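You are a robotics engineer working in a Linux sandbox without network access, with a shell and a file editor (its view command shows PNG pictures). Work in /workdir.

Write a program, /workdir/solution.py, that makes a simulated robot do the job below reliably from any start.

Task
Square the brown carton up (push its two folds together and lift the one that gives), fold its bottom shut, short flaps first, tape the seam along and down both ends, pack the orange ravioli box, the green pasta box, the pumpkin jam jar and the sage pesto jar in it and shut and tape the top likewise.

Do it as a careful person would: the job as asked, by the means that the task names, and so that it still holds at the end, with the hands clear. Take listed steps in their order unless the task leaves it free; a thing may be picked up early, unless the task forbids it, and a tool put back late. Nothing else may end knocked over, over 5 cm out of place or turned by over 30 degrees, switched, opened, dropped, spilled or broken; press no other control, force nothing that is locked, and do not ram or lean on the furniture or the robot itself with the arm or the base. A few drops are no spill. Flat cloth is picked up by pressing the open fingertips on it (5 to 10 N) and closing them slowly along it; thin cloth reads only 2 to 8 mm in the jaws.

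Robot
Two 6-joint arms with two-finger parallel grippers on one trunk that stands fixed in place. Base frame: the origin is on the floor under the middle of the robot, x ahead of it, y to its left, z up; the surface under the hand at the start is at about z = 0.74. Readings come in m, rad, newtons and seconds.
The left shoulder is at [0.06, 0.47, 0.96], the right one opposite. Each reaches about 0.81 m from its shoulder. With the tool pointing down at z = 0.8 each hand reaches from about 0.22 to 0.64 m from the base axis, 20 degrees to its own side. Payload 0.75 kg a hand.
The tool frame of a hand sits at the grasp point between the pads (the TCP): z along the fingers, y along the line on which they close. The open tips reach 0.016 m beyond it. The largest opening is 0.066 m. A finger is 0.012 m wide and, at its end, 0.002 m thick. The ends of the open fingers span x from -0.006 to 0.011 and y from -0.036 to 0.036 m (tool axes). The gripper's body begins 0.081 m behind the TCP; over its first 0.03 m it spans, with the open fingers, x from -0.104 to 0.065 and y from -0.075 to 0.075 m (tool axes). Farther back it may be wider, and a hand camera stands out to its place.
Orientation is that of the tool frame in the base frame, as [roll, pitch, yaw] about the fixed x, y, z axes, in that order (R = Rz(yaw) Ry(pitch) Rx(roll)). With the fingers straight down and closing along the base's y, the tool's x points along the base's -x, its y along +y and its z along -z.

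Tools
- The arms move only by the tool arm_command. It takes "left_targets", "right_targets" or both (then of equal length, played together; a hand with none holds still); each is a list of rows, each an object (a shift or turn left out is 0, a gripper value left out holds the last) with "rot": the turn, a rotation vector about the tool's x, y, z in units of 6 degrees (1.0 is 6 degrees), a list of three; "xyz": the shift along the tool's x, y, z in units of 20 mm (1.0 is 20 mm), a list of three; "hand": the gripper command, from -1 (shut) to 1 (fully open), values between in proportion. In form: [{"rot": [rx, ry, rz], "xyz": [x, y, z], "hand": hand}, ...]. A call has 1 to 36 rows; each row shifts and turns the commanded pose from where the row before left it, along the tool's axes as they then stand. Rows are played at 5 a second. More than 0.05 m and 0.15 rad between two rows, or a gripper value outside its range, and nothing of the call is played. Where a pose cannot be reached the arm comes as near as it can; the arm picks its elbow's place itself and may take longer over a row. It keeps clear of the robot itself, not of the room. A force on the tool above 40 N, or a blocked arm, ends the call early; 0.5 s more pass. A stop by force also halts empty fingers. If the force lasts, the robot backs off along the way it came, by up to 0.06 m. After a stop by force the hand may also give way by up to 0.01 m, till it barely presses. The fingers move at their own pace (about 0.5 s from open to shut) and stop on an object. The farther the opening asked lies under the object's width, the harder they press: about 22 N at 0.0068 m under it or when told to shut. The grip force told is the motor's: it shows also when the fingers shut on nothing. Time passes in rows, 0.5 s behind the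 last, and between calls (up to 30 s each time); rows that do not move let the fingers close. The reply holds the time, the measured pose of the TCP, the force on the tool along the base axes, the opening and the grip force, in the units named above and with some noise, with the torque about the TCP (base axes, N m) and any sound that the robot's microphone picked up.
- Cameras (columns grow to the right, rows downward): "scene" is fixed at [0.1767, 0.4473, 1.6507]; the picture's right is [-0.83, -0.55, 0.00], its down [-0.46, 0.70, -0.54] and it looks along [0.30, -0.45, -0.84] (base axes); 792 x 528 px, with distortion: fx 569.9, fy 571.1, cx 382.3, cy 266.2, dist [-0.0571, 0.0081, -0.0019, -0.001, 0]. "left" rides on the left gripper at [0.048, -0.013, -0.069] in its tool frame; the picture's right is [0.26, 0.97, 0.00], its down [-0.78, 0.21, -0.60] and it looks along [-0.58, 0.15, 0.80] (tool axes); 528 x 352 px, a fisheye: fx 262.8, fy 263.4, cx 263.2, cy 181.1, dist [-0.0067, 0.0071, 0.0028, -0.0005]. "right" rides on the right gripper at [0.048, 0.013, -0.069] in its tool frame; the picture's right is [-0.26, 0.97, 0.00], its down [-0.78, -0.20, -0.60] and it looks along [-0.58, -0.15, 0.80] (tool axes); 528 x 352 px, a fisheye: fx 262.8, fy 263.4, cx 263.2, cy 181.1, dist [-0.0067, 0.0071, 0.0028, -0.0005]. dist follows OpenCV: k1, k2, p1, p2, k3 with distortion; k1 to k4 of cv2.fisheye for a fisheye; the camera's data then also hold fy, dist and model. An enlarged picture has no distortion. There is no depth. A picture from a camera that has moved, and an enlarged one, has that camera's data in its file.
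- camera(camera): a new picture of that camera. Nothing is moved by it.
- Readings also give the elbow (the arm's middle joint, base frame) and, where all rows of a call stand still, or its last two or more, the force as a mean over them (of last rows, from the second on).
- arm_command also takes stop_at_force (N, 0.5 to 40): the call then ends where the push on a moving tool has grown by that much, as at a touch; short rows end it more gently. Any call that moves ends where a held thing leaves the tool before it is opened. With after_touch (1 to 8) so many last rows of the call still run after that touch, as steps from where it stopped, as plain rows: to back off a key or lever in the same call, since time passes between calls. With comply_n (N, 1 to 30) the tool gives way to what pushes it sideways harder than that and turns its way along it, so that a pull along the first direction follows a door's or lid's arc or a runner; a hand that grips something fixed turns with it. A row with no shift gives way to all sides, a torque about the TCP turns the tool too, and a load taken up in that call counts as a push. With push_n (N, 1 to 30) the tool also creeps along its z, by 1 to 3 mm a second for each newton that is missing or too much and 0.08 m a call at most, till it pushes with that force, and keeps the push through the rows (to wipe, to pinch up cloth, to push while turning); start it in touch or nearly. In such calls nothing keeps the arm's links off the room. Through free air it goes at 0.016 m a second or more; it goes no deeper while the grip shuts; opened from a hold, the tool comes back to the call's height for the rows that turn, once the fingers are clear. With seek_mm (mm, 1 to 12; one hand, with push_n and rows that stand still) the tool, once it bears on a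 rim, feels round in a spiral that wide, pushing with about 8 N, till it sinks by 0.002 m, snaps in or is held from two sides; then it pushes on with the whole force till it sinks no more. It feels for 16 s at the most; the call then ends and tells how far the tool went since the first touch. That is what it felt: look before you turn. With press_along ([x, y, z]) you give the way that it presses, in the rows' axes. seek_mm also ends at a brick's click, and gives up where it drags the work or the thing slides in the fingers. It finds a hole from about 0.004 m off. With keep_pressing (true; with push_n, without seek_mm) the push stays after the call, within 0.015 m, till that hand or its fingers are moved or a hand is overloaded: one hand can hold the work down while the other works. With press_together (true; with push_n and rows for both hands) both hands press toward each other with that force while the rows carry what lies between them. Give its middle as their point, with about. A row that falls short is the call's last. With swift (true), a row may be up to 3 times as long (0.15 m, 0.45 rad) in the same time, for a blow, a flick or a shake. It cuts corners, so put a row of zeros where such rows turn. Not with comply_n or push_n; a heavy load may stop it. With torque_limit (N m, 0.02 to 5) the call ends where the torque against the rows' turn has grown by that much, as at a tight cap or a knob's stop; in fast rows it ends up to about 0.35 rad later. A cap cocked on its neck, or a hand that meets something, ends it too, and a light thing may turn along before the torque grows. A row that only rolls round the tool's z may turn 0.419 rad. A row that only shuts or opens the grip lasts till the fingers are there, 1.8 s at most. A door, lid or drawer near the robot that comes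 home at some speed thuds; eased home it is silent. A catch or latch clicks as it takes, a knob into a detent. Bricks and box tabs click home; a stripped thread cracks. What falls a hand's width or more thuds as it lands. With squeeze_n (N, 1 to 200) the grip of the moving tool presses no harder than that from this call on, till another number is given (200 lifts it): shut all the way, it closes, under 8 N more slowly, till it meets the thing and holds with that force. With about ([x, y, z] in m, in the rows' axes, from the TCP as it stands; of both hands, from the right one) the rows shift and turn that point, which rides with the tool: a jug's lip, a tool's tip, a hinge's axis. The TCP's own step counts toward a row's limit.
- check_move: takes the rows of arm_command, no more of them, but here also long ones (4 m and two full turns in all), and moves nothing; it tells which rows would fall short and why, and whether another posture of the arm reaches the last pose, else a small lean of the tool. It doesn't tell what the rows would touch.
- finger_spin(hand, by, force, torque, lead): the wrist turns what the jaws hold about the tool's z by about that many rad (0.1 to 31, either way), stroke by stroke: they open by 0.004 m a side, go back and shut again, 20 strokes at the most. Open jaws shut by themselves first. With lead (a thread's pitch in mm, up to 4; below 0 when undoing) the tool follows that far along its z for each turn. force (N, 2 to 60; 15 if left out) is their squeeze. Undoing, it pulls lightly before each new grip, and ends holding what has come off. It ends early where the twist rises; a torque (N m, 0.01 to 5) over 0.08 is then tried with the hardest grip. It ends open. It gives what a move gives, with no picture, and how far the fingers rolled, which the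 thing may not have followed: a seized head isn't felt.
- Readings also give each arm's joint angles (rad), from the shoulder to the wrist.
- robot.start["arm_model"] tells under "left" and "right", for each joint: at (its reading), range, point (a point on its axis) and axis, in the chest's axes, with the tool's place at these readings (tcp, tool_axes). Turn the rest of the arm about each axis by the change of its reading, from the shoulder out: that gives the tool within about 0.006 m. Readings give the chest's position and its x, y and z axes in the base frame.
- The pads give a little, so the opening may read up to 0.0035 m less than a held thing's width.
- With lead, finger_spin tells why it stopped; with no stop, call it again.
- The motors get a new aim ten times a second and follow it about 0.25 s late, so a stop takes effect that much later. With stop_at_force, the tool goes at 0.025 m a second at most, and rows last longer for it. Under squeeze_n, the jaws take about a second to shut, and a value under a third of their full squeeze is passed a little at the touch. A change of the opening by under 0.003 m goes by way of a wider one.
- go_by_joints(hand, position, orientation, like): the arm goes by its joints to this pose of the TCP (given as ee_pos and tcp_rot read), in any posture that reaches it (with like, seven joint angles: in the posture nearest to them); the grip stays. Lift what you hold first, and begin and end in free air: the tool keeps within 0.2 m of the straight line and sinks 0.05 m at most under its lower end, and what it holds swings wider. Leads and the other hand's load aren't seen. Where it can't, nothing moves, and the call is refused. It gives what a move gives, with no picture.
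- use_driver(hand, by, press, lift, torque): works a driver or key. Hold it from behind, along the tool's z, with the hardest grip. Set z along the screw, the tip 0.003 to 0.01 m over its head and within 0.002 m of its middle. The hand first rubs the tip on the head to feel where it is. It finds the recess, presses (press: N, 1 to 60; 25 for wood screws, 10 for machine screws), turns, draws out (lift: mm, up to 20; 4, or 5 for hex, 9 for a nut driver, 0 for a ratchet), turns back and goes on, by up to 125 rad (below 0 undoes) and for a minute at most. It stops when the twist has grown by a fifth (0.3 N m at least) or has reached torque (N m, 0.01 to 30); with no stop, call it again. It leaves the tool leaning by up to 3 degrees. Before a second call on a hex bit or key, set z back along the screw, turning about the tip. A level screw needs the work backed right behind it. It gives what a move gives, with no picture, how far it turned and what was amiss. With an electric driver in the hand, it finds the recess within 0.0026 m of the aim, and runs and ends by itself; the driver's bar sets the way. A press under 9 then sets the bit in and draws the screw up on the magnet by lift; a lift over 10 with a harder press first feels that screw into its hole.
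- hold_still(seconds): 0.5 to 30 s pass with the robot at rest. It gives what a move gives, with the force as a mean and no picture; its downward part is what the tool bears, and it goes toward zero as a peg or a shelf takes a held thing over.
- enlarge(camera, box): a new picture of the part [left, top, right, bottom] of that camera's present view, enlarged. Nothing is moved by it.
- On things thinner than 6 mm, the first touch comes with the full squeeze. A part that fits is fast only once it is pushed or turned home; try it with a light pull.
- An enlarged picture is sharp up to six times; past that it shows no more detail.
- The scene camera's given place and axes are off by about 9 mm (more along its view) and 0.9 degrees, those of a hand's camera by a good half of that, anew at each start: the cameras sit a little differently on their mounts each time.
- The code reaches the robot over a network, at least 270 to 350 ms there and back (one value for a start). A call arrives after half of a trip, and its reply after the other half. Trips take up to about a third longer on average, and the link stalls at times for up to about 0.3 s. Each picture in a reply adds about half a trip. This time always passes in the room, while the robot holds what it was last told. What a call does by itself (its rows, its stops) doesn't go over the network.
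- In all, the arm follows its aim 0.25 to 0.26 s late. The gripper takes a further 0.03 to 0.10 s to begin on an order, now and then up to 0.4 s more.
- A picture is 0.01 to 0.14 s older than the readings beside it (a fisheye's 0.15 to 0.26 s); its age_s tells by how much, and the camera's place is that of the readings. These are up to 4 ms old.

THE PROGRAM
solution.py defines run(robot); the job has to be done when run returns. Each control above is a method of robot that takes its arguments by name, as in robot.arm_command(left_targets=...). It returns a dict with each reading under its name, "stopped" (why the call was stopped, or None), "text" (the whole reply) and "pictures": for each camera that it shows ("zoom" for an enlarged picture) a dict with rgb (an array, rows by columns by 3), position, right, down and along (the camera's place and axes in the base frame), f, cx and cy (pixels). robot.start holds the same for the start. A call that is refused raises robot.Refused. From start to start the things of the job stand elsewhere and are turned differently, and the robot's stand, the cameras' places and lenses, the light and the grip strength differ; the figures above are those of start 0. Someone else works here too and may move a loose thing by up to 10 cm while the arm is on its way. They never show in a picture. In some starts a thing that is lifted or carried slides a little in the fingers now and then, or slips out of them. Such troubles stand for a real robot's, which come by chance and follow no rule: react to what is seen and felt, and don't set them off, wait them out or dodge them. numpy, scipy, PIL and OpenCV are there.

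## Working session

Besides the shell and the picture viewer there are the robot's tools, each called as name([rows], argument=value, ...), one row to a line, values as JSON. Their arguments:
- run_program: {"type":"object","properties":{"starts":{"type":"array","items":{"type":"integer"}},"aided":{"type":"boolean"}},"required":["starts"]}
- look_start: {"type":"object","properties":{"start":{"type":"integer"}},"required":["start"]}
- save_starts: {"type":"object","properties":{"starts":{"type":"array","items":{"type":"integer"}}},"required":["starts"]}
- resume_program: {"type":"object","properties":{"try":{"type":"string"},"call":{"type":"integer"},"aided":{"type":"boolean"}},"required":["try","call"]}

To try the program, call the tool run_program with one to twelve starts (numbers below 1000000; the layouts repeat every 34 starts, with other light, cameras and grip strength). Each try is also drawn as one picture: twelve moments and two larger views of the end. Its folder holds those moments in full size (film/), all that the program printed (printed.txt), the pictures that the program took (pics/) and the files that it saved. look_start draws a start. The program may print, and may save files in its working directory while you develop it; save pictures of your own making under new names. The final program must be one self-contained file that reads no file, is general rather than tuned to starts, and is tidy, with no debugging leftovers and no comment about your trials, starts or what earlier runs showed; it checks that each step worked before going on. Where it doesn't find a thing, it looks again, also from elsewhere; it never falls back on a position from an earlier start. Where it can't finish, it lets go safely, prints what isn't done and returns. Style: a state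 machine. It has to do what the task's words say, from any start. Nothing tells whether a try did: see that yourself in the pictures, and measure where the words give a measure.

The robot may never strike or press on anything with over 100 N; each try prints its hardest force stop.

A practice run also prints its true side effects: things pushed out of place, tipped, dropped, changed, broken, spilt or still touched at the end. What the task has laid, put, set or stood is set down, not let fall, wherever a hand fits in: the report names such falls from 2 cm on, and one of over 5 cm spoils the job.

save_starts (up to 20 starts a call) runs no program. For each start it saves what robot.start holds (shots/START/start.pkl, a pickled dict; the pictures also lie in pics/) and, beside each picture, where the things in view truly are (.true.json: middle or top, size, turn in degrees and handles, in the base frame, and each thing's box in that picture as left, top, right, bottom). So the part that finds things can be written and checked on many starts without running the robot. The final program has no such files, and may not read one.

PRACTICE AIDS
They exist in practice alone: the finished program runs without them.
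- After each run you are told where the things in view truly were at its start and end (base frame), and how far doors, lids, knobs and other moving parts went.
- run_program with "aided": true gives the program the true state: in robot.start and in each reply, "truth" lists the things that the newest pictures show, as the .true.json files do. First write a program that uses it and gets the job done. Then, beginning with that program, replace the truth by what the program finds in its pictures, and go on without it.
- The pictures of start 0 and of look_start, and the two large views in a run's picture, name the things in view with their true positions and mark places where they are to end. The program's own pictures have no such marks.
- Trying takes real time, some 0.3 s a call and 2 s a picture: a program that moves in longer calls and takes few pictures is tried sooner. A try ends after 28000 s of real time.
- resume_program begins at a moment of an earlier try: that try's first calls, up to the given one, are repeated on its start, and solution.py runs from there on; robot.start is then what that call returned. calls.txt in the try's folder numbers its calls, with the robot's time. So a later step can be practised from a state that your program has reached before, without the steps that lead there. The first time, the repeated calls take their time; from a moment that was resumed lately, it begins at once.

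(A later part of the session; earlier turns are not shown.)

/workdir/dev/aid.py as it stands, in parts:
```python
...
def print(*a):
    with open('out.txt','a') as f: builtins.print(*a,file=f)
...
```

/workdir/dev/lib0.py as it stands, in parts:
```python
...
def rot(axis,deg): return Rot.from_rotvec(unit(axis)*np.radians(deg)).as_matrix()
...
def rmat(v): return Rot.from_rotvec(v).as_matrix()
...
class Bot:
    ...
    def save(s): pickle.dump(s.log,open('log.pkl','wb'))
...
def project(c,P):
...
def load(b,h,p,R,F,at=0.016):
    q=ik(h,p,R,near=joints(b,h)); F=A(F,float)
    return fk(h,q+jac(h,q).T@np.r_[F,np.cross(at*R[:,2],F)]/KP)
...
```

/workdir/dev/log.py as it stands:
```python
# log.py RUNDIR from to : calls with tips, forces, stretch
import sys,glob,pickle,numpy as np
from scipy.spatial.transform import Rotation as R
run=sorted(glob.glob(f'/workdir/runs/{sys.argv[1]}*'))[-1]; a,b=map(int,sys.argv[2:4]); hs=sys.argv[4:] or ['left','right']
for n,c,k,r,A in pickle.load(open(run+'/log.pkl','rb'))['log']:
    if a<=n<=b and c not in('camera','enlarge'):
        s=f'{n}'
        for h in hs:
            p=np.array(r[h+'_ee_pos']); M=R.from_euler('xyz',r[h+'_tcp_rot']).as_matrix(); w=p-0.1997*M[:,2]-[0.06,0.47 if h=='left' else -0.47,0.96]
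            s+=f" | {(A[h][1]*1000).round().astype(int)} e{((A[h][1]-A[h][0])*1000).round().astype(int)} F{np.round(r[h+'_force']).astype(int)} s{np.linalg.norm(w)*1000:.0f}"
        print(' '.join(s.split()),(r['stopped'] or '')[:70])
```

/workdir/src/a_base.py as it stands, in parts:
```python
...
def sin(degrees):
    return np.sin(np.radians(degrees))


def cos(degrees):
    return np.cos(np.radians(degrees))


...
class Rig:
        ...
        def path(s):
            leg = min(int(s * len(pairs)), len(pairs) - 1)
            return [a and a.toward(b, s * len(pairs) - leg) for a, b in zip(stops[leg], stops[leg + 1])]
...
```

run_program(starts=[14,24,30,23], aided=true)

```text
start 14: the program ran to its end; ended at 342 s after 131 calls; force stops 5, the hardest at 40 N; side effects: pc carton front bottom is still touched; pc gun is still touched; picture: runs/039_start14/film.png
truly, at the start (base frame, m): brown carton middle [0.369, -0.03, 0.742], turned -72.0 degrees; orange ravioli box middle [0.518, 0.282, 0.768], turned -83.0 degrees; brown carton inside top [0.327, -0.044, 0.818], turned -72.0 degrees; green pasta box middle [0.424, 0.271, 0.768], turned -83.0 degrees; pumpkin jam jar middle [0.314, 0.306, 0.772], turned -83.0 degrees; sage pesto jar middle [0.325, 0.211, 0.772], turned -83.0 degrees; gift board middle [0.414, 0.27, 0.744], turned -83.0 degrees; brown carton left wall middle [0.358, 0.004, 0.748], turned to 2.0 degrees (shut 90.0, open 0.0); brown carton left bottom flap middle [0.278, -0.023, 0.748], turned to 0.0 degrees (shut 90.0, open 0.0); brown carton front bottom flap middle [0.285, -0.058, 0.742], turned to 0.0 degrees (shut 90.0, open 0.0); brown carton left top flap middle [0.439, 0.031, 0.748], turned to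 0.0 degrees (shut 90.0, open 0.0); brown carton front top flap middle [0.454, -0.002, 0.742], turned to 0.0 degrees (shut 90.0, open 0.0); brown carton back wall middle [0.417, -0.172, 0.751], turned to 178.0 degrees (shut 90.0, open 0.0); brown carton back bottom flap middle [0.332, -0.2, 0.751], turned to 0.0 degrees (shut 90.0, open 0.0); brown carton back top flap middle [0.501, -0.144, 0.751], turned to 0.0 degrees (shut 90.0, open 0.0); brown carton right bottom flap middle [0.347, -0.232, 0.744], turned to -0.0 degrees (shut 90.0, open 0.0)
truly, at the end (base frame, m): brown carton middle [0.394, -0.132, 0.866], turned -101.0 degrees; orange ravioli box middle [0.518, 0.282, 0.768], turned -83.0 degrees; brown carton inside top [0.461, -0.144, 0.923], turned -101.0 degrees; green pasta box middle [0.424, 0.271, 0.768], turned -83.0 degrees; pumpkin jam jar middle [0.314, 0.306, 0.772], turned -83.0 degrees; sage pesto jar middle [0.325, 0.211, 0.772], turned -83.0 degrees; brown carton front bottom flap middle [0.384, -0.13, 0.954], turned to 6.9 degrees (shut 90.0, open 0.0); red tape gun middle [0.352, -0.082, 1.059], turned -53.0 degrees; brown carton left bottom flap middle [0.473, -0.072, 0.93], turned to 82.1 degrees (shut 90.0, open 0.0); brown carton back bottom flap middle [0.513, -0.155, 0.973], turned to 25.1 degrees (shut 90.0, open 0.0); brown carton left wall middle [0.489, -0.037, 0.879], turned to 89.3 degrees (shut 90.0, open 0.0); brown carton right bottom flap middle [0.447, -0.217, 0.929], turned to 84.8 degrees (shut 90.0, open 0.0); brown carton back wall middle [0.543, -0.161, 0.892], turned to 90.7 degrees (shut 90.0, open 0.0); brown carton front top flap middle [0.403, -0.134, 0.778], turned to -9.5 degrees (shut 90.0, open 0.0); brown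 carton right wall middle [0.448, -0.256, 0.879], turned to 89.3 degrees (shut 90.0, open 0.0); brown carton left top flap middle [0.504, -0.04, 0.795], turned to 1.4 degrees (shut 90.0, open 0.0)
truly, parts that move: brown carton left wall turns from 90 (shut) to 0 (open) degrees: 2 at the start, 2 to 135 on the way, 89.3 at the end; brown carton left bottom flap turns from 90 (shut) to 0 (open) degrees: 0 at the start, 0 to 136.4 on the way, 82.1 at the end; brown carton front bottom flap turns from 90 (shut) to 0 (open) degrees: 0 at the start, -1.9 to 34.4 on the way, 6.9 at the end; brown carton left top flap turns from 90 (shut) to 0 (open) degrees: 0 at the start, -0.4 to 1.5 on the way, 1.4 at the end; brown carton front top flap turns from 90 (shut) to 0 (open) degrees: 0 at the start, -16 to 2.7 on the way, -9.5 at the end; brown carton back wall turns from 90 (shut) to 0 (open) degrees: 178 at the start, 45 to 178 on the way, 90.7 at the end; brown carton back bottom flap turns from 90 (shut) to 0 (open) degrees: 0 at the start, -8.6 to 35.6 on the way, 25.1 at the end; brown carton back top flap turns from 90 (shut) to 0 (open) degrees: 0 at the start, 0 to 17.9 on the way, 6.8 at the end

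start 24: the program ran to its end; ended at 360 s after 147 calls; force stops 1, the hardest at 40 N; side effects: pc gun is still touched; picture: runs/039_start24/film.png
truly, at the start (base frame, m): brown carton middle [0.453, -0.134, 0.742], turned -60.0 degrees; orange ravioli box middle [0.436, 0.112, 0.768], turned 100.0 degrees; brown carton inside top [0.414, -0.156, 0.818], turned -60.0 degrees; green pasta box middle [0.529, 0.128, 0.768], turned 100.0 degrees; pumpkin jam jar middle [0.641, 0.099, 0.772], turned 100.0 degrees; sage pesto jar middle [0.624, 0.194, 0.772], turned 100.0 degrees; gift board middle [0.539, 0.13, 0.744], turned 100.0 degrees; brown carton left bottom flap middle [0.362, -0.146, 0.748], turned to 0.0 degrees (shut 90.0, open 0.0); brown carton front bottom flap middle [0.376, -0.178, 0.742], turned to 0.0 degrees (shut 90.0, open 0.0); brown carton left wall middle [0.436, -0.104, 0.748], turned to 2.0 degrees (shut 90.0, open 0.0); brown carton left top flap middle [0.509, -0.062, 0.748], turned to 0.0 degrees (shut 90.0, open 0.0); brown carton front top flap middle [0.53, -0.09, 0.742], turned to 0.0 degrees (shut 90.0, open 0.0); brown carton back bottom flap middle [0.45, -0.308, 0.751], turned to 0.0 degrees (shut 90.0, open 0.0); brown carton back wall middle [0.527, -0.264, 0.751], turned to 178.0 degrees (shut 90.0, open 0.0); brown carton right bottom flap middle [0.471, -0.337, 0.744], turned to -0.0 degrees (shut 90.0, open 0.0); brown carton right wall middle [0.545, -0.295, 0.744], turned to 2.0 degrees (shut 90.0, open 0.0)
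truly, at the end (base frame, m): brown carton middle [0.553, -0.096, 0.746], turned -110.0 degrees; orange ravioli box middle [0.436, 0.112, 0.768], turned 100.0 degrees; green pasta box middle [0.529, 0.128, 0.768], turned 100.0 degrees; pumpkin jam jar middle [0.641, 0.099, 0.772], turned 100.0 degrees; sage pesto jar middle [0.624, 0.194, 0.772], turned 100.0 degrees; brown carton left bottom flap middle [0.494, -0.013, 0.805], turned to -0.5 degrees (shut 90.0, open 0.0); red tape gun middle [0.553, -0.06, 0.971], turned 12.0 degrees; brown carton left wall middle [0.574, -0.043, 0.805], turned to 46.3 degrees (shut 90.0, open 0.0); brown carton front bottom flap middle [0.47, -0.065, 0.746], turned to 1.2 degrees (shut 90.0, open 0.0); brown carton back bottom flap middle [0.433, -0.166, 0.854], turned to 0.0 degrees (shut 90.0, open 0.0); brown carton back wall middle [0.516, -0.197, 0.854], turned to 133.7 degrees (shut 90.0, open 0.0); brown carton left top flap middle [0.653, -0.072, 0.805], turned to 0.0 degrees (shut 90.0, open 0.0); brown carton front top flap middle [0.637, -0.127, 0.746], turned to 1.1 degrees (shut 90.0, open 0.0); gift board middle [0.539, 0.13, 0.744], turned 100.0 degrees; brown carton back top flap middle [0.599, -0.228, 0.854], turned to 0.0 degrees (shut 90.0, open 0.0); brown carton right bottom flap middle [0.416, -0.221, 0.795], turned to 1.1 degrees (shut 90.0, open 0.0)
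truly, parts that move: brown carton left bottom flap turns from 90 (shut) to 0 (open) degrees: 0 at the start, -1.5 to 0 on the way, -0.5 at the end; brown carton front bottom flap turns from 90 (shut) to 0 (open) degrees: 0 at the start, 0 to 1.3 on the way, 1.2 at the end; brown carton left wall turns from 90 (shut) to 0 (open) degrees: 2 at the start, 2 to 135 on the way, 46.3 at the end; brown carton left top flap turns from 90 (shut) to 0 (open) degrees: 0 at the start, 0 to 0 on the way, 0 at the end; brown carton front top flap turns from 90 (shut) to 0 (open) degrees: 0 at the start, 0 to 1.1 on the way, 1.1 at the end; brown carton back bottom flap turns from 90 (shut) to 0 (open) degrees: 0 at the start, 0 to 0 on the way, 0 at the end; brown carton back wall turns from 90 (shut) to 0 (open) degrees: 178 at the start, 45 to 178 on the way, 133.7 at the end; brown carton right bottom flap turns from 90 (shut) to 0 (open) degrees: -0 at the start, -0 to 1.3 on the way, 1.1 at the end

start 30: the program ran to its end; ended at 332 s after 135 calls; force stops 0; side effects: pc carton back bottom is still touched; pc gun is still touched; picture: runs/039_start30/film.png
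truly, at the start (base frame, m): brown carton middle [0.455, -0.104, 0.742], turned -124.0 degrees; orange ravioli box middle [0.312, 0.244, 0.768], turned 70.0 degrees; brown carton inside top [0.418, -0.079, 0.818], turned -124.0 degrees; green pasta box middle [0.402, 0.211, 0.768], turned 70.0 degrees; pumpkin jam jar middle [0.484, 0.131, 0.772], turned 70.0 degrees; sage pesto jar middle [0.517, 0.221, 0.772], turned 70.0 degrees; gift board middle [0.411, 0.208, 0.744], turned 70.0 degrees; brown carton back bottom flap middle [0.298, -0.18, 0.751], turned to 0.0 degrees (shut 90.0, open 0.0); brown carton front bottom flap middle [0.381, -0.055, 0.742], turned to 0.0 degrees (shut 90.0, open 0.0); brown carton left bottom flap middle [0.404, -0.028, 0.748], turned to 0.0 degrees (shut 90.0, open 0.0); brown carton right bottom flap middle [0.282, -0.211, 0.744], turned to -0.0 degrees (shut 90.0, open 0.0); brown carton back wall middle [0.372, -0.229, 0.751], turned to 178.0 degrees (shut 90.0, open 0.0); brown carton left wall middle [0.474, -0.075, 0.748], turned to 2.0 degrees (shut 90.0, open 0.0); brown carton right wall middle [0.352, -0.258, 0.744], turned to 2.0 degrees (shut 90.0, open 0.0); brown carton back top flap middle [0.446, -0.278, 0.751], turned to 0.0 degrees (shut 90.0, open 0.0); brown carton front top flap middle [0.529, -0.153, 0.742], turned to 0.0 degrees (shut 90.0, open 0.0)
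truly, at the end (base frame, m): brown carton middle [0.323, -0.048, 0.906], turned -29.0 degrees; orange ravioli box middle [0.312, 0.244, 0.768], turned 70.0 degrees; brown carton inside top [0.364, 0.029, 0.922], turned -29.0 degrees; green pasta box middle [0.402, 0.211, 0.768], turned 70.0 degrees; pumpkin jam jar middle [0.484, 0.131, 0.772], turned 70.0 degrees; sage pesto jar middle [0.517, 0.221, 0.772], turned 70.0 degrees; brown carton right wall middle [0.458, -0.039, 0.88], turned to 87.4 degrees (shut 90.0, open 0.0); red tape gun middle [0.251, -0.025, 1.034], turned -86.0 degrees; brown carton front bottom flap middle [0.337, -0.021, 0.989], turned to 1.5 degrees (shut 90.0, open 0.0); brown carton back bottom flap middle [0.388, 0.058, 0.906], turned to 103.3 degrees (shut 90.0, open 0.0); brown carton front top flap middle [0.309, -0.074, 0.822], turned to 0.4 degrees (shut 90.0, open 0.0); brown carton right bottom flap middle [0.473, -0.015, 0.96], turned to -1.3 degrees (shut 90.0, open 0.0); brown carton right top flap middle [0.445, -0.065, 0.8], turned to -1.0 degrees (shut 90.0, open 0.0); brown carton back wall middle [0.398, 0.076, 0.854], turned to 92.6 degrees (shut 90.0, open 0.0); brown carton left bottom flap middle [0.261, 0.1, 0.956], turned to -26.1 degrees (shut 90.0, open 0.0); brown carton back top flap middle [0.38, 0.044, 0.773], turned to 10.4 degrees (shut 90.0, open 0.0)
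truly, parts that move: brown carton back bottom flap turns from 90 (shut) to 0 (open) degrees: 0 at the start, -6.5 to 110.3 on the way, 103.3 at the end; brown carton front bottom flap turns from 90 (shut) to 0 (open) degrees: 0 at the start, -2.1 to 3.5 on the way, 1.5 at the end; brown carton left bottom flap turns from 90 (shut) to 0 (open) degrees: 0 at the start, -61.1 to 4.7 on the way, -26.1 at the end; brown carton right bottom flap turns from 90 (shut) to 0 (open) degrees: -0 at the start, -2.1 to 4.4 on the way, -1.3 at the end; brown carton back wall turns from 90 (shut) to 0 (open) degrees: 178 at the start, 45 to 178 on the way, 92.6 at the end; brown carton left wall turns from 90 (shut) to 0 (open) degrees: 2 at the start, 2 to 135 on the way, 92.5 at the end; brown carton right wall turns from 90 (shut) to 0 (open) degrees: 2 at the start, 2 to 135 on the way, 87.4 at the end; brown carton back top flap turns from 90 (shut) to 0 (open) degrees: 0 at the start, 0 to 17.5 on the way, 10.4 at the end

start 23: the program ran to its end; ended at 47 s after 26 calls; force stops 1, the hardest at 45 N; side effects: pc carton back is still touched; picture: runs/039_start23/film.png
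truly, at the start (base frame, m): brown carton middle [0.331, -0.264, 0.742], turned -72.0 degrees; orange ravioli box middle [0.318, 0.152, 0.768], turned 77.0 degrees; brown carton inside top [0.289, -0.278, 0.818], turned -72.0 degrees; green pasta box middle [0.411, 0.131, 0.768], turned 77.0 degrees; pumpkin jam jar middle [0.502, 0.06, 0.772], turned 77.0 degrees; sage pesto jar middle [0.524, 0.154, 0.772], turned 77.0 degrees; gift board middle [0.42, 0.129, 0.744], turned 77.0 degrees; brown carton back top flap middle [0.463, -0.378, 0.751], turned to 0.0 degrees (shut 90.0, open 0.0); brown carton back wall middle [0.379, -0.406, 0.751], turned to 178.0 degrees (shut 90.0, open 0.0); brown carton front top flap middle [0.415, -0.235, 0.742], turned to 0.0 degrees (shut 90.0, open 0.0); brown carton left top flap middle [0.401, -0.203, 0.748], turned to 0.0 degrees (shut 90.0, open 0.0); brown carton left wall middle [0.32, -0.23, 0.748], turned to 2.0 degrees (shut 90.0, open 0.0); brown carton back bottom flap middle [0.295, -0.434, 0.751], turned to 0.0 degrees (shut 90.0, open 0.0); brown carton front bottom flap middle [0.247, -0.292, 0.742], turned to 0.0 degrees (shut 90.0, open 0.0); brown carton left bottom flap middle [0.24, -0.257, 0.748], turned to 0.0 degrees (shut 90.0, open 0.0); carton leaflet middle [0.701, -0.276, 0.873], turned -108.0 degrees
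truly, at the end (base frame, m): brown carton middle [0.319, -0.247, 0.746], turned -71.0 degrees; orange ravioli box middle [0.318, 0.152, 0.768], turned 77.0 degrees; brown carton inside top [0.277, -0.264, 0.822], turned -71.0 degrees; green pasta box middle [0.411, 0.131, 0.768], turned 77.0 degrees; pumpkin jam jar middle [0.502, 0.06, 0.772], turned 77.0 degrees; sage pesto jar middle [0.524, 0.154, 0.772], turned 77.0 degrees; brown carton right wall middle [0.38, -0.422, 0.742], turned to 2.0 degrees (shut 90.0, open 0.0); brown carton back wall middle [0.368, -0.389, 0.749], turned to 178.0 degrees (shut 90.0, open 0.0); brown carton right bottom flap middle [0.299, -0.45, 0.742], turned to 0.0 degrees (shut 90.0, open 0.0); brown carton left wall middle [0.307, -0.214, 0.753], turned to 2.0 degrees (shut 90.0, open 0.0); brown carton right top flap middle [0.46, -0.394, 0.742], turned to 0.1 degrees (shut 90.0, open 0.0); red tape gun middle [0.325, -0.606, 0.769], turned 9.0 degrees; brown carton back bottom flap middle [0.284, -0.418, 0.749], turned to 0.0 degrees (shut 90.0, open 0.0); brown carton left bottom flap middle [0.227, -0.242, 0.753], turned to 0.0 degrees (shut 90.0, open 0.0); brown carton back top flap middle [0.452, -0.36, 0.749], turned to 0.0 degrees (shut 90.0, open 0.0); brown carton left top flap middle [0.387, -0.186, 0.753], turned to 0.0 degrees (shut 90.0, open 0.0)
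truly, parts that move: brown carton back top flap turns from 90 (shut) to 0 (open) degrees: 0 at the start, 0 to 0 on the way, 0 at the end; brown carton back wall turns from 90 (shut) to 0 (open) degrees: 178 at the start, 175.3 to 178 on the way, 178 at the end; brown carton front top flap turns from 90 (shut) to 0 (open) degrees: 0 at the start, 0 to 0.1 on the way, 0.1 at the end; brown carton left top flap turns from 90 (shut) to 0 (open) degrees: 0 at the start, 0 to 0 on the way, 0 at the end; brown carton left wall turns from 90 (shut) to 0 (open) degrees: 2 at the start, 2 to 4.7 on the way, 2 at the end; brown carton back bottom flap turns from 90 (shut) to 0 (open) degrees: 0 at the start, 0 to 0 on the way, 0 at the end; brown carton front bottom flap turns from 90 (shut) to 0 (open) degrees: 0 at the start, 0 to 0.1 on the way, 0.1 at the end; brown carton left bottom flap turns from 90 (shut) to 0 (open) degrees: 0 at the start, 0 to 0 on the way, 0 at the end
```

```bash
cd /workdir; cat > o <<'E'
#!/bin/bash
# o RUN [from-pattern] [lines]
for d in runs/$1*; do echo "--- $d"; tr -s ' ' < $d/out.txt | sed 's/\[ /[/g; s/\. / /g; s/\.\]/]/g' | awk -v p="${2:-.}" '$0~p{f=1} f' | grep -v "survey done\|draw_near done\|goal .0 0 0" | cut -c1-${4:-150} | head -${3:-30}; done
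E
chmod +x o; ./o 039 . 22
```

```text
--- runs/039_start14
[14] span [5 0 1] [-2 1 -1] [-4 19 2] [10 -22 -6] lw=2 | [393 -90 746] 15 t0 e [5 0 1] [-2 1 -1] 
[16] given 24 92 [-5 11 -1] [2 -5 -4] lw=43 | [390 -78 795] 15 t1 e [6 -5 2] [-10 18 2] 
[18] mid lw=94 | [387 -41 869] 14 t31 e [4 -1 1] [5 0 6] 
[21] deep 158 lw=135 | [370 13 912] 10 t59 e [2 -1 1] [4 0 5] 
[26] back lw=93 | [382 -23 845] 15 t15 e [4 5 -3] [2 1 5] 
== square_up done [28] 124s lw=93 | [382 -23 845] 15 t15
 carton [380 -13 817] 15 off [9 13 -1] -3 lw=80 | [380 -13 817] 15 t0
[35] astride 24 lw=80 | [380 -13 817] 15 t0 e [-1 -1 3] [2 0 1] 
[38] pinched 2 bbf=-9 ftf=3 lw=85 | [380 -13 834] 14 t7 e [-1 -1 4] [1 1 -1] 
[40] half 2 bbf=-2 lw=80 | [338 -38 900] 11 t57 e [-1 -1 4] [1 -2 1] 
[42] swung 2 bbf=-2 lw=80 | [348 -104 906] 39 t91 e [-1 -1 4] [2 -1 -3] 
[44] down bbf=-2 lw=80 | [348 -107 891] 40 t92 e [-1 -1 4] [2 -1 0] 
== stand_up done [46] 160s bbf=-2 lw=80 | [348 -107 891] 40 t92
 carton [338 -100 866] 36 off [-42 30 1] -9 | [338 -100 866] 36 t90
[52] pinched 2 fbf=3 lw=83 | [334 -107 866] 31 t90 e [0 2 6] [0 1 -1] 
[55] down fbf=3 lw=85 | [376 -133 867] 38 t90 e [0 2 6] [2 1 3] 
 carton [376 -132 866] 38 off [-4 -2 1] -7 lw=85 | [376 -132 866] 38 t90
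== line_up done [59] 186s lw=85 | [376 -132 866] 38 t90
[67] bent lbf=136 lw=88 | [374 -128 866] 37 t90 e [4 0 1] [-7 10 2] 
== fold_short_flaps done [69] 214s lbf=136 lw=88 | [374 -128 866] 37 t90
 carton [373 -128 866] 37 off [-3 4 1] -1 lbf=82 lw=88 rbf=80 | [373 -128 866] 37 t90
 ! 78 [] stopped in row 2 (left hand): the arm was blocked (hand on something outside); the command
--- runs/039_start23
[4] goal [-30 30 0] 0 lw=2 | [355 -335 746] 18 t0 e [-1 0 2] [-2 -1 0] 
[15] missed [6 2 0] 0 lw=2 | [330 -304 746] 18 t0 e [-2 -1 4] [0 -2 2] 
[23] span [0 1 0] [-5 -5 7] [-12 34 16] [16 -34 -3] lw=5 | [328 -294 750] 17 t0 e [0 1 0] [-5 -5 7] 
 ! 24 [] stopped in row 2 (left hand): the force on the tool passed its limit at 45 N (the readings
[25] given -2 9 [-3 9 0] [-100 100 1600] lw=2 | [328 -294 746] 17 t0 e [0 1 0] [0 0 0] 
TROUBLE the carton did not open
--- runs/039_start24
[4] goal [0 -15 0] -12.0 | [490 -199 746] 30 t0 e [-2 1 7] [0 1 -3] 
[16] missed [0 1 0] 1000 | [490 -213 746] 19 t0 e [-4 -4 0] [-5 -2 0] 
[26] span [5 2 1] [-10 11 1] [-3 14 1] [16 -16 -6] lw=3 | [492 -190 748] 17 t0 e [5 2 1] [-10 11 1] 
[28] given 21 94 [-7 14 -0] [3 -9 -1] lw=42 | [489 -176 794] 17 t1 e [6 0 2] [-11 18 4] 
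[30] mid lw=92 | [483 -144 864] 18 t30 e [5 0 -2] [-1 -2 5] 
[33] deep 164 lw=135 | [464 -94 911] 18 t63 e [4 2 3] [2 -3 4] 
 ! 37 [] stopped in row 11 (left hand): the force on the tool passed its limit at 40 N (the reading
[38] back lw=104 | [490 -144 889] 16 t56 e [0 0 0] [0 0 0] 
== square_up done [40] 142s lw=104 | [490 -144 889] 16 t56
 carton [502 -188 846] 16 off [33 -53 28] -3 lw=69 | [502 -188 846] 16 t69
[49] astride 6 lw=70 | [506 -192 847] 21 t70 e [-1 1 1] [2 -1 0] 
[52] pinched 0 lw=70 | [506 -192 847] 21 t70 e [-1 2 1] [0 -1 2] 
[54] half 0 lw=73 | [525 -158 874] -39 t73 e [-2 2 2] [3 -11 -4] 
[56] swung 0 lw=67 | [550 -108 845] -20 t67 e [-2 2 2] [3 -1 1] 
[58] down lw=67 | [550 -108 845] -20 t67 e [-2 2 2] [0 0 1] 
== stand_up done [60] 178s lw=67 | [550 -108 845] -20 t67
 carton [550 -108 845] -20 off [150 22 -20] -65 | [550 -108 845] -20 t67
[66] pinched 0 lw=67 | [550 -108 845] -20 t67 e [-3 3 1] [0 0 -1] 
[69] down lw=67 | [550 -108 845] -20 t67 e [-3 3 1] [-1 1 1] 
 carton [550 -108 845] -20 off [150 22 -20] -65 | [550 -108 845] -20 t67
== line_up done [73] 205s | [550 -108 845] -20 t67
[79] bent lw=39 | [516 -187 812] -20 t35 e [-7 -7 0] [-3 4 -2] 
--- runs/039_start30
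[16] missed [-27 14 0] -8.0 | [385 -152 746] -18 t0 e [1 -1 8] [-1 -2 -1] 
[26] span [5 1 0] [7 6 2] [-8 24 5] [-12 -17 4] lw=2 | [391 -136 747] -18 t0 e [5 1 0] [7 6 2] 
[28] given 20 94 [-5 14 1] [-2 -5 -5] lw=39 | [392 -128 792] -17 t1 e [1 -5 1] [13 12 4] 
[30] mid lw=92 | [408 -88 866] -18 t31 e [5 4 -2] [7 0 5] 
[33] deep 163 lw=135 | [426 -30 901] -18 t50 e [10 11 -11] [6 2 14] 
[38] back lw=92 | [424 -64 857] -22 t24 e [32 22 22] [5 3 2] 
== square_up done [40] 143s lw=92 | [424 -64 857] -22 t24
 carton [415 -54 817] -18 off [2 27 -1] 0 | [415 -54 817] -18 t0
[47] astride 30 lw=77 | [416 -54 816] -18 t0 e [-1 -3 8] [3 1 0] 
[50] pinched 3 bbf=-6 lw=75 | [414 -55 820] -18 t4 e [-1 -2 8] [1 -5 -5] 
[52] half 3 bbf=-5 lw=75 | [390 -48 884] -19 t47 e [-1 -2 8] [-1 -1 -4] 
[54] swung 3 bbf=-2 lw=77 | [372 -117 878] 44 t87 e [-2 -2 8] [2 0 -3] 
[56] down lw=77 | [370 -122 867] 46 t90 e [-2 -2 8] [1 -1 0] 
== stand_up done [58] 175s lw=77 | [370 -122 867] 46 t90
 carton [369 -122 866] 46 off [-11 8 1] 1 lw=77 | [369 -122 866] 46 t90
== line_up done [60] 180s lw=77 | [369 -122 866] 46 t90
[68] bent lbf=3 lw=35 | [390 -110 866] 85 t90 e [4 -2 14] [1 3 12] 
== fold_short_flaps done [70] 208s lbf=3 lw=35 | [390 -110 866] 85 t90
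carton unseen
[84] folded bbf=79 btf=12 lbf=-26 lw=99 | [412 -53 866] 84 t91 e [-6 -8 17] [-2 2 1] 
== fold_long_flaps done [86] 240s bbf=79 btf=12 lbf=-26 lw=99 | [412 -53 866] 84 t91
carton unseen
```

```bash
cd /workdir && ./o 039_start14 "fold_short_flaps done" 14; python3 dev/log.py 039_start14 74 86; python3 - <<'E'
import pickle,numpy as np
for n,c,k,r,A in pickle.load(open('runs/039_start24/log.pkl','rb'))['log']:
    if 29<=n<=39 and c=='arm_command': print(n,np.round(r['left_joint angles'],2),np.round(r['left_force']))
E
ls runs/039_start14/pics/*scene.png | sed 's/.*pics.//; s/_scene.png//' | tr '\n' ' '; grep -n camera runs/039_start14/calls.txt | cut -d: -f1 | tr '\n' ' '
```

```text
--- runs/039_start14
== fold_short_flaps done [69] 214s lbf=136 lw=88 | [374 -128 866] 37 t90
 carton [373 -128 866] 37 off [-3 4 1] -1 lbf=82 lw=88 rbf=80 | [373 -128 866] 37 t90
 ! 78 [] stopped in row 2 (left hand): the arm was blocked (hand on something outside); the command
[79] folded bbf=24 btf=18 fbf=25 ftf=-7 lbf=83 lw=90 rbf=83 | [396 -114 864] 37 t91 e [0 0 0] [0 0 0] 
 ! 81 [] stopped in row 3 (right hand): the force on the tool passed its limit at 40 N (the reading
== fold_long_flaps done [81] 242s bbf=24 btf=18 fbf=25 ftf=-7 lbf=83 lw=90 rbf=83 | [396 -114 864] 37 t91
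carton unseen
[94] gun up 22 bbf=26 fbf=25 lbf=84 rbf=84 | [399 -107 866] 33 t90 e [2 -1 2] [-1 -12 -8] 
== fetch_gun done [94] 268s bbf=26 fbf=25 lbf=84 rbf=84 | [399 -107 866] 33 t90
== hold_flaps done [102] 282s bbf=26 fbf=25 lbf=84 rbf=84 | [399 -107 866] 33 t90
 hold [153 44 122]
 hold [127 56 142]
[108] on wall bbf=26 btf=7 fbf=24 ftf=-2 lbf=88 lw=90 rbf=84 | [407 -94 867] 34 t90 e [-1 3 -3] [-14 5 0] roller [-50 -125 -59] slip [2 -3 0]
[110] on top bbf=26 btf=7 fbf=20 ftf=-2 lbf=88 lw=90 rbf=83 | [406 -97 866] 32 t90 e [-2 4 -3] [-6 2 8] roller [-51 -112 9] slip [16 -11 0]
74 | [474 -34 976] e[1 0 0] F[ 2 -2 5] s511 | [ 280 -178 975] e[-2 1 -1] F[0 0 4] s286 
75 | [461 -43 974] e[ 6 5 -3] F[2 3 1] s510 | [ 300 -166 977] e[ 0 -1 0] F[-8 -8 -1] s304 
76 | [452 -51 975] e[17 12 2] F[7 9 7] s510 | [ 319 -152 974] e[-1 -3 2] F[-16 -16 4] s321 
77 | [459 -47 975] e[35 25 12] F[18 14 11] s508 | [ 331 -142 972] e[-1 -1 8] F[-22 -26 12] s327 
78 | [468 -44 973] e[52 34 23] F[3 0 1] s508 | [ 340 -134 970] e[ 1 1 20] F[-2 -5 3] s331 stopped in row 2 (left hand): the arm was blocked (hand on something o
80 | [468 -43 974] e[1 1 1] F[ 5 -2 2] s508 | [ 340 -134 970] e[0 0 1] F[-2 -2 2] s331 
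81 | [462 -42 964] e[ 27 21 -13] F[-2 4 -3] s500 | [ 345 -127 960] e[ 25 22 -17] F[ 2 5 -1] s331 stopped in row 3 (right hand): the force on the tool passed its limit 
82 | [ 427 -69 1030] e[-35 -27 0] F[ 0 1 -6] s522 | [ 348 -121 1024] e[ 3 6 -6] F[ 1 0 -6] s370 
83 | [ 275 417 1053] e[ 5 -3 3] F[ 6 -3 4] s376 | [ 271 -420 1052] e[1 0 2] F[ 4 1 -4] s374 
86 | [ 273 418 1052] e[ 3 -2 2] F[ 5 -2 1] s375 | [ 407 -457 911] e[ 1 5 -1] F[-5 0 1] s387 
29 [ 0.85  0.67  0.    1.33  0.38  0.61 -0.64] [ 9. -9. -2.]
31 [ 0.83  0.56  0.    1.45  0.61  0.5  -0.86] [10. -8. -4.]
32 [ 0.81  0.47  0.    1.55  0.92  0.41 -1.15] [ 8. -5. -1.]
37 [ 0.8   0.54  0.    1.59  1.54  0.35 -1.8 ] [-1.  2.  2.]
39 [ 0.79  0.51  0.    1.65  1.64  0.36 -1.92] [ 7. -8. -5.]
000 003 004 016 019 021 024 032 038 043 046 048 050 052 057 061 064 068 077 083 090 096 107 116 118 121 123 126 132 134 136 138 140 142 144 3 4 14 16 18 21 26 31 35 38 40 42 44 48 52 55 59 67 72 79 84 85 94 103 105 108 110 113 119 121 123 125 127 129 131 
```

```bash
cd /workdir && cat > dev/pics.py <<'E'
# pics.py RUN cols width crop(l,t,r,b or -) calls... : pictures of those calls -> tmp/a.png
import sys,glob,pickle
from PIL import Image,ImageDraw
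run=sorted(glob.glob(f'/workdir/runs/{sys.argv[1]}*'))[-1]; cols=int(sys.argv[2]); w=int(sys.argv[3]); crop=None if sys.argv[4]=='-' else tuple(map(int,sys.argv[4].split(',')))
calls=[e[0] for e in pickle.load(open(run+'/log.pkl','rb'))['log'] if e[1] in('camera','enlarge')]
fs=sorted(f for f in glob.glob(run+'/pics/*.png') if not f.split('/')[-1].startswith('000')); M=dict(zip(calls[::-1],fs[::-1]))
ims=[]
for a in sys.argv[5:]:
    for n in ([k for k in calls if int(a.split('-')[0])<=k<=int(a.split('-')[1])] if '-' in a else [int(a)]):
        im=Image.open(M[n]).convert('RGB')
        if crop and 'scene' in M[n]: im=im.crop(crop)
        im=im.resize((w,int(w*im.height/im.width)),Image.LANCZOS); ImageDraw.Draw(im).text((2,2),str(n),fill=(0,255,0),font_size=16); ims.append(im)
h=max(i.height for i in ims); W=Image.new('RGB',(cols*w,h*((len(ims)+cols-1)//cols)))
for j,im in enumerate(ims): W.paste(im,((j%cols)*w,(j//cols)*h))
W.save('/workdir/tmp/a.png')
E
python3 dev/pics.py 039_start14 3 400 250,80,650,400 35 38 40 42 44 79; python3 dev/log.py 039_start14 33 46 right
```

```text
33 | [239 -63 904] e[-1 1 0] F[0 2 5] s273 
34 | [285 -53 896] e[2 0 1] F[-2 -6 4] s292 
36 | [287 -51 907] e[ 0 1 -2] F[-1 0 -8] s293 
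37 | [287 -51 908] e[ 1 1 -1] F[-1 1 -8] s293 
39 | [ 359 -66 1016] e[ 1 -2 1] F[-7 -8 -4] s415 
41 | [435 -77 980] e[ 2 -1 -3] F[-15 -11 -6] s584 
43 | [435 -78 966] e[ 2 -1 0] F[-3 -4 0] s583 
45 | [434 -78 961] e[ 1 -2 -5] F[6 3 4] s582 
46 | [ 435 -77 1024] e[ 2 0 -6] F[12 9 3] s584 
```

View /workdir/tmp/a.png

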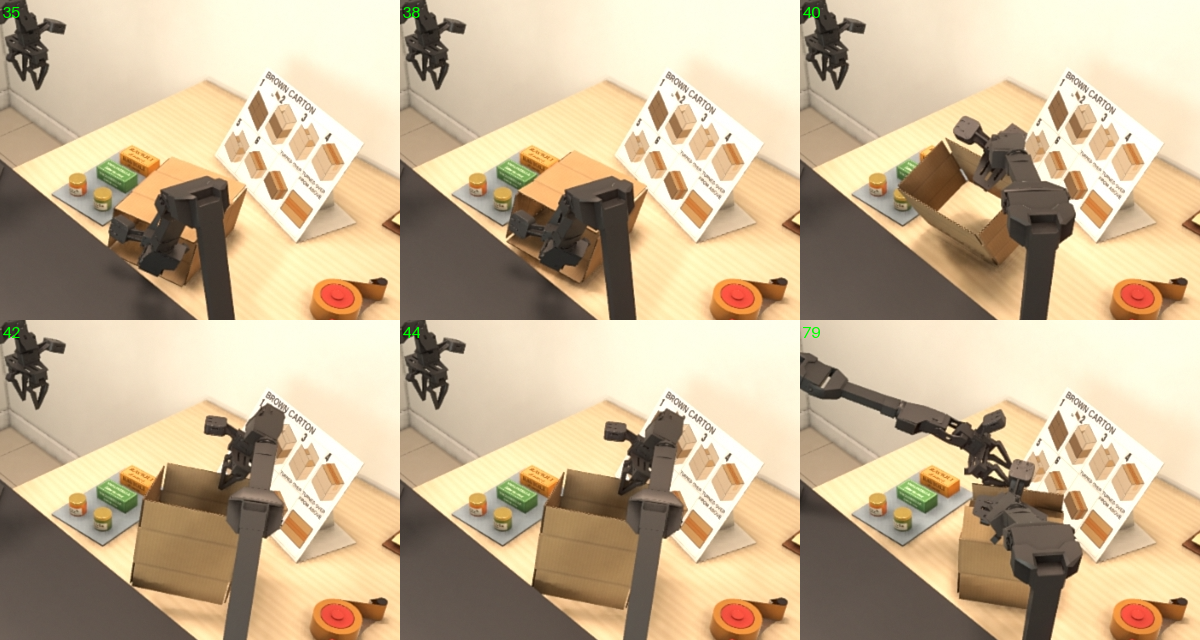

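```bash
cd /workdir && cat > /tmp/t3.py <<'E'
import sys,json,pickle; sys.path.insert(0,'/workdir/dev')
from lib0 import *
from scipy.optimize import least_squares
def pts(t):
    a,b,h=t['size']; R=rot(Z,t['yaw'])
    if 'jar' in t['name']: return A([A(t['centre'])+[a/2*np.cos(w),a/2*np.sin(w),k*h/2] for w in np.linspace(0,6.28,24) for k in(-1,1)])
    return A([A(t['centre'])+R@[i*a/2,j*b/2,k*h/2] for i in(-1,1) for j in(-1,1) for k in(-1,1)])
for s in range(34):
    st=pickle.load(open(f'shots/{s}/start.pkl','rb'))
    for cam in('left',):
        c=st['pictures'][cam]; T=[t for t in json.load(open(f'shots/{s}/pics/000_{cam}.true.json'))['things'] if 'size' in t and len(t['size'])==3 and 'box' in t]
        T=[t for t in T if t['box'][0]>2 and t['box'][1]>2 and t['box'][2]<525 and t['box'][3]<349]
        if len(T)<4: continue
        M=Rot.from_euler('xyz',st[cam+'_tcp_rot']).as_matrix(); p=A(st[cam+'_ee_pos'])
        def res(x):
            Q=M@rmat(x[:3])@M.T; d=dict(c,position=p+Q@(A(c['position'])-p)+M@x[3:],**{k:Q@A(c[k]) for k in('right','down','along')}); r=[]
            for t in T: uv=project(d,pts(t)); r+=list(np.r_[uv.min(0),uv.max(0)]-t['box'])
            return np.r_[r,x[3:]*100]
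        f=least_squares(res,np.zeros(6),loss='soft_l1'); print(s,len(T),'rot',np.degrees(f.x[:3]).round(1),'tcp',(f.x[3:]*1000).round(),'rms',np.sqrt((f.fun**2).mean()).round(1),np.sqrt((res(np.zeros(6))**2).mean()).round(1))
E
python3 /tmp/t3.py; python3 - <<'E'
import pickle
for n,c,k,r,A in pickle.load(open('/workdir/runs/039_start14/log.pkl','rb'))['log']:
    if c=='camera' and k['camera']=='right': print(n,[(t['name'],t.get('box')) for t in r['truth']][:3])
E
sed -n 82,100p dev/lib0.py
```

```text
0 6 rot [ 1.  -0.8 -1. ] tcp [ 5.  7. -3.] rms 4.3 5.9
1 6 rot [6.7 1.7 0.9] tcp [ 10.  20. -23.] rms 14.6 22.1
2 6 rot [ 0.  -0.2 -0.2] tcp [-13.   4.  -1.] rms 10.1 12.7
4 5 rot [ 2.4  1.7 -0.3] tcp [ -0.  10. -20.] rms 2.8 4.3
8 6 rot [ 1.3  0.7 -0.5] tcp [ -1. -19. -22.] rms 7.9 14.6
9 6 rot [ 3.9 -2.8  1.5] tcp [ 8. 26. -2.] rms 4.6 6.4
10 4 rot [-1.2  0.6  3. ] tcp [-0. -9.  3.] rms 0.7 4.9
11 6 rot [ 8.2 -0.6  2. ] tcp [ 9. 37.  5.] rms 11.1 16.5
15 4 rot [  9.4 -13.    1.3] tcp [37. 28. 37.] rms 9.2 17.1
16 5 rot [-1.8  0.8  0.4] tcp [ 2.  6. -1.] rms 0.7 6.2
17 5 rot [-0.5  5.  -2.2] tcp [ 7. -1. -8.] rms 0.9 14.0
18 6 rot [ 3.5  0.2 -0.4] tcp [ 0. 32. -7.] rms 12.4 14.6
19 5 rot [ 1.8  0.4 -0.9] tcp [ 3. -7.  1.] rms 1.5 7.1
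20 4 rot [-1.1 -2.4  2.7] tcp [ 1. -2.  2.] rms 7.4 9.3
21 6 rot [ 2.6 -2.5  4.1] tcp [ -8.  24. -20.] rms 13.9 20.7
22 5 rot [ 3.9 -5.7 -0.8] tcp [13. 21.  8.] rms 2.5 9.5
24 6 rot [16.6 -5.6  1.3] tcp [13. 71. 55.] rms 7.7 14.3
26 5 rot [3.5 0.4 0. ] tcp [11. -5.  2.] rms 1.6 12.0
27 5 rot [ 3.4 -1.  -2.2] tcp [15. -2. -3.] rms 1.5 5.8
29 5 rot [ 5.3 -4.8  2.5] tcp [ 7. 33.  3.] rms 2.2 9.4
30 4 rot [8.  1.  2.9] tcp [ 4. 40. -5.] rms 2.0 8.3
31 5 rot [-0.2 -0.8 -0.9] tcp [ 18.  -8. -11.] rms 1.1 4.2
32 4 rot [-4.7  0.1 -0.8] tcp [-7. -6.  5.] rms 3.7 8.4
33 6 rot [ 5.6  0.5 -3.4] tcp [  5.   7. -11.] rms 3.1 9.7
85 [('brown carton', None), ('orange ravioli box', None), ('brown carton inside', None)]
def project(c,P):
    P=np.atleast_2d(A(P,float))-A(c['position']); x=P@A(c['right']); y=P@A(c['down']); z=P@A(c['along'])
    fy=c.get('fy',c['f']); m=c.get('model')
    if m=='fisheye':
        r=np.hypot(x,y)+1e-12; t=np.arctan2(r,z); k=c['dist']; t2=t*t
        d=t*(1+t2*(k[0]+t2*(k[1]+t2*(k[2]+t2*k[3]))))/r; x,y=x*d,y*d
    else:
        x,y=x/z,y/z
        if m=='radial':
            k1,k2,p1,p2,k3=c['dist']; r2=x*x+y*y; d=1+r2*(k1+r2*(k2+r2*k3))
            x,y=x*d+2*p1*x*y+p2*(r2+2*x*x),y*d+p1*(r2+2*y*y)+2*p2*x*y
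    return np.c_[c['f']*x+c['cx'],fy*y+c['cy']]
def rays(c,uv):
    uv=np.atleast_2d(A(uv,float)); K=A([[c['f'],0,c['cx']],[0,c.get('fy',c['f']),c['cy']],[0,0,1]]); m=c.get('model')
    if m=='fisheye': n=cv2.fisheye.undistortPoints(uv[:,None],K,A(c['dist'],float))[:,0]
    else: n=cv2.undistortPoints(uv[:,None],K,A(c['dist'],float) if m=='radial' else None)[:,0]
    d=n[:,:1]*A(c['right'])+n[:,1:]*A(c['down'])+A(c['along']); return d/np.linalg.norm(d,axis=1)[:,None]
def on_plane(c,uv,z):
    d=rays(c,uv); o=A(c['position']); return o+d*((z-o[2])/d[:,2])[:,None]
```

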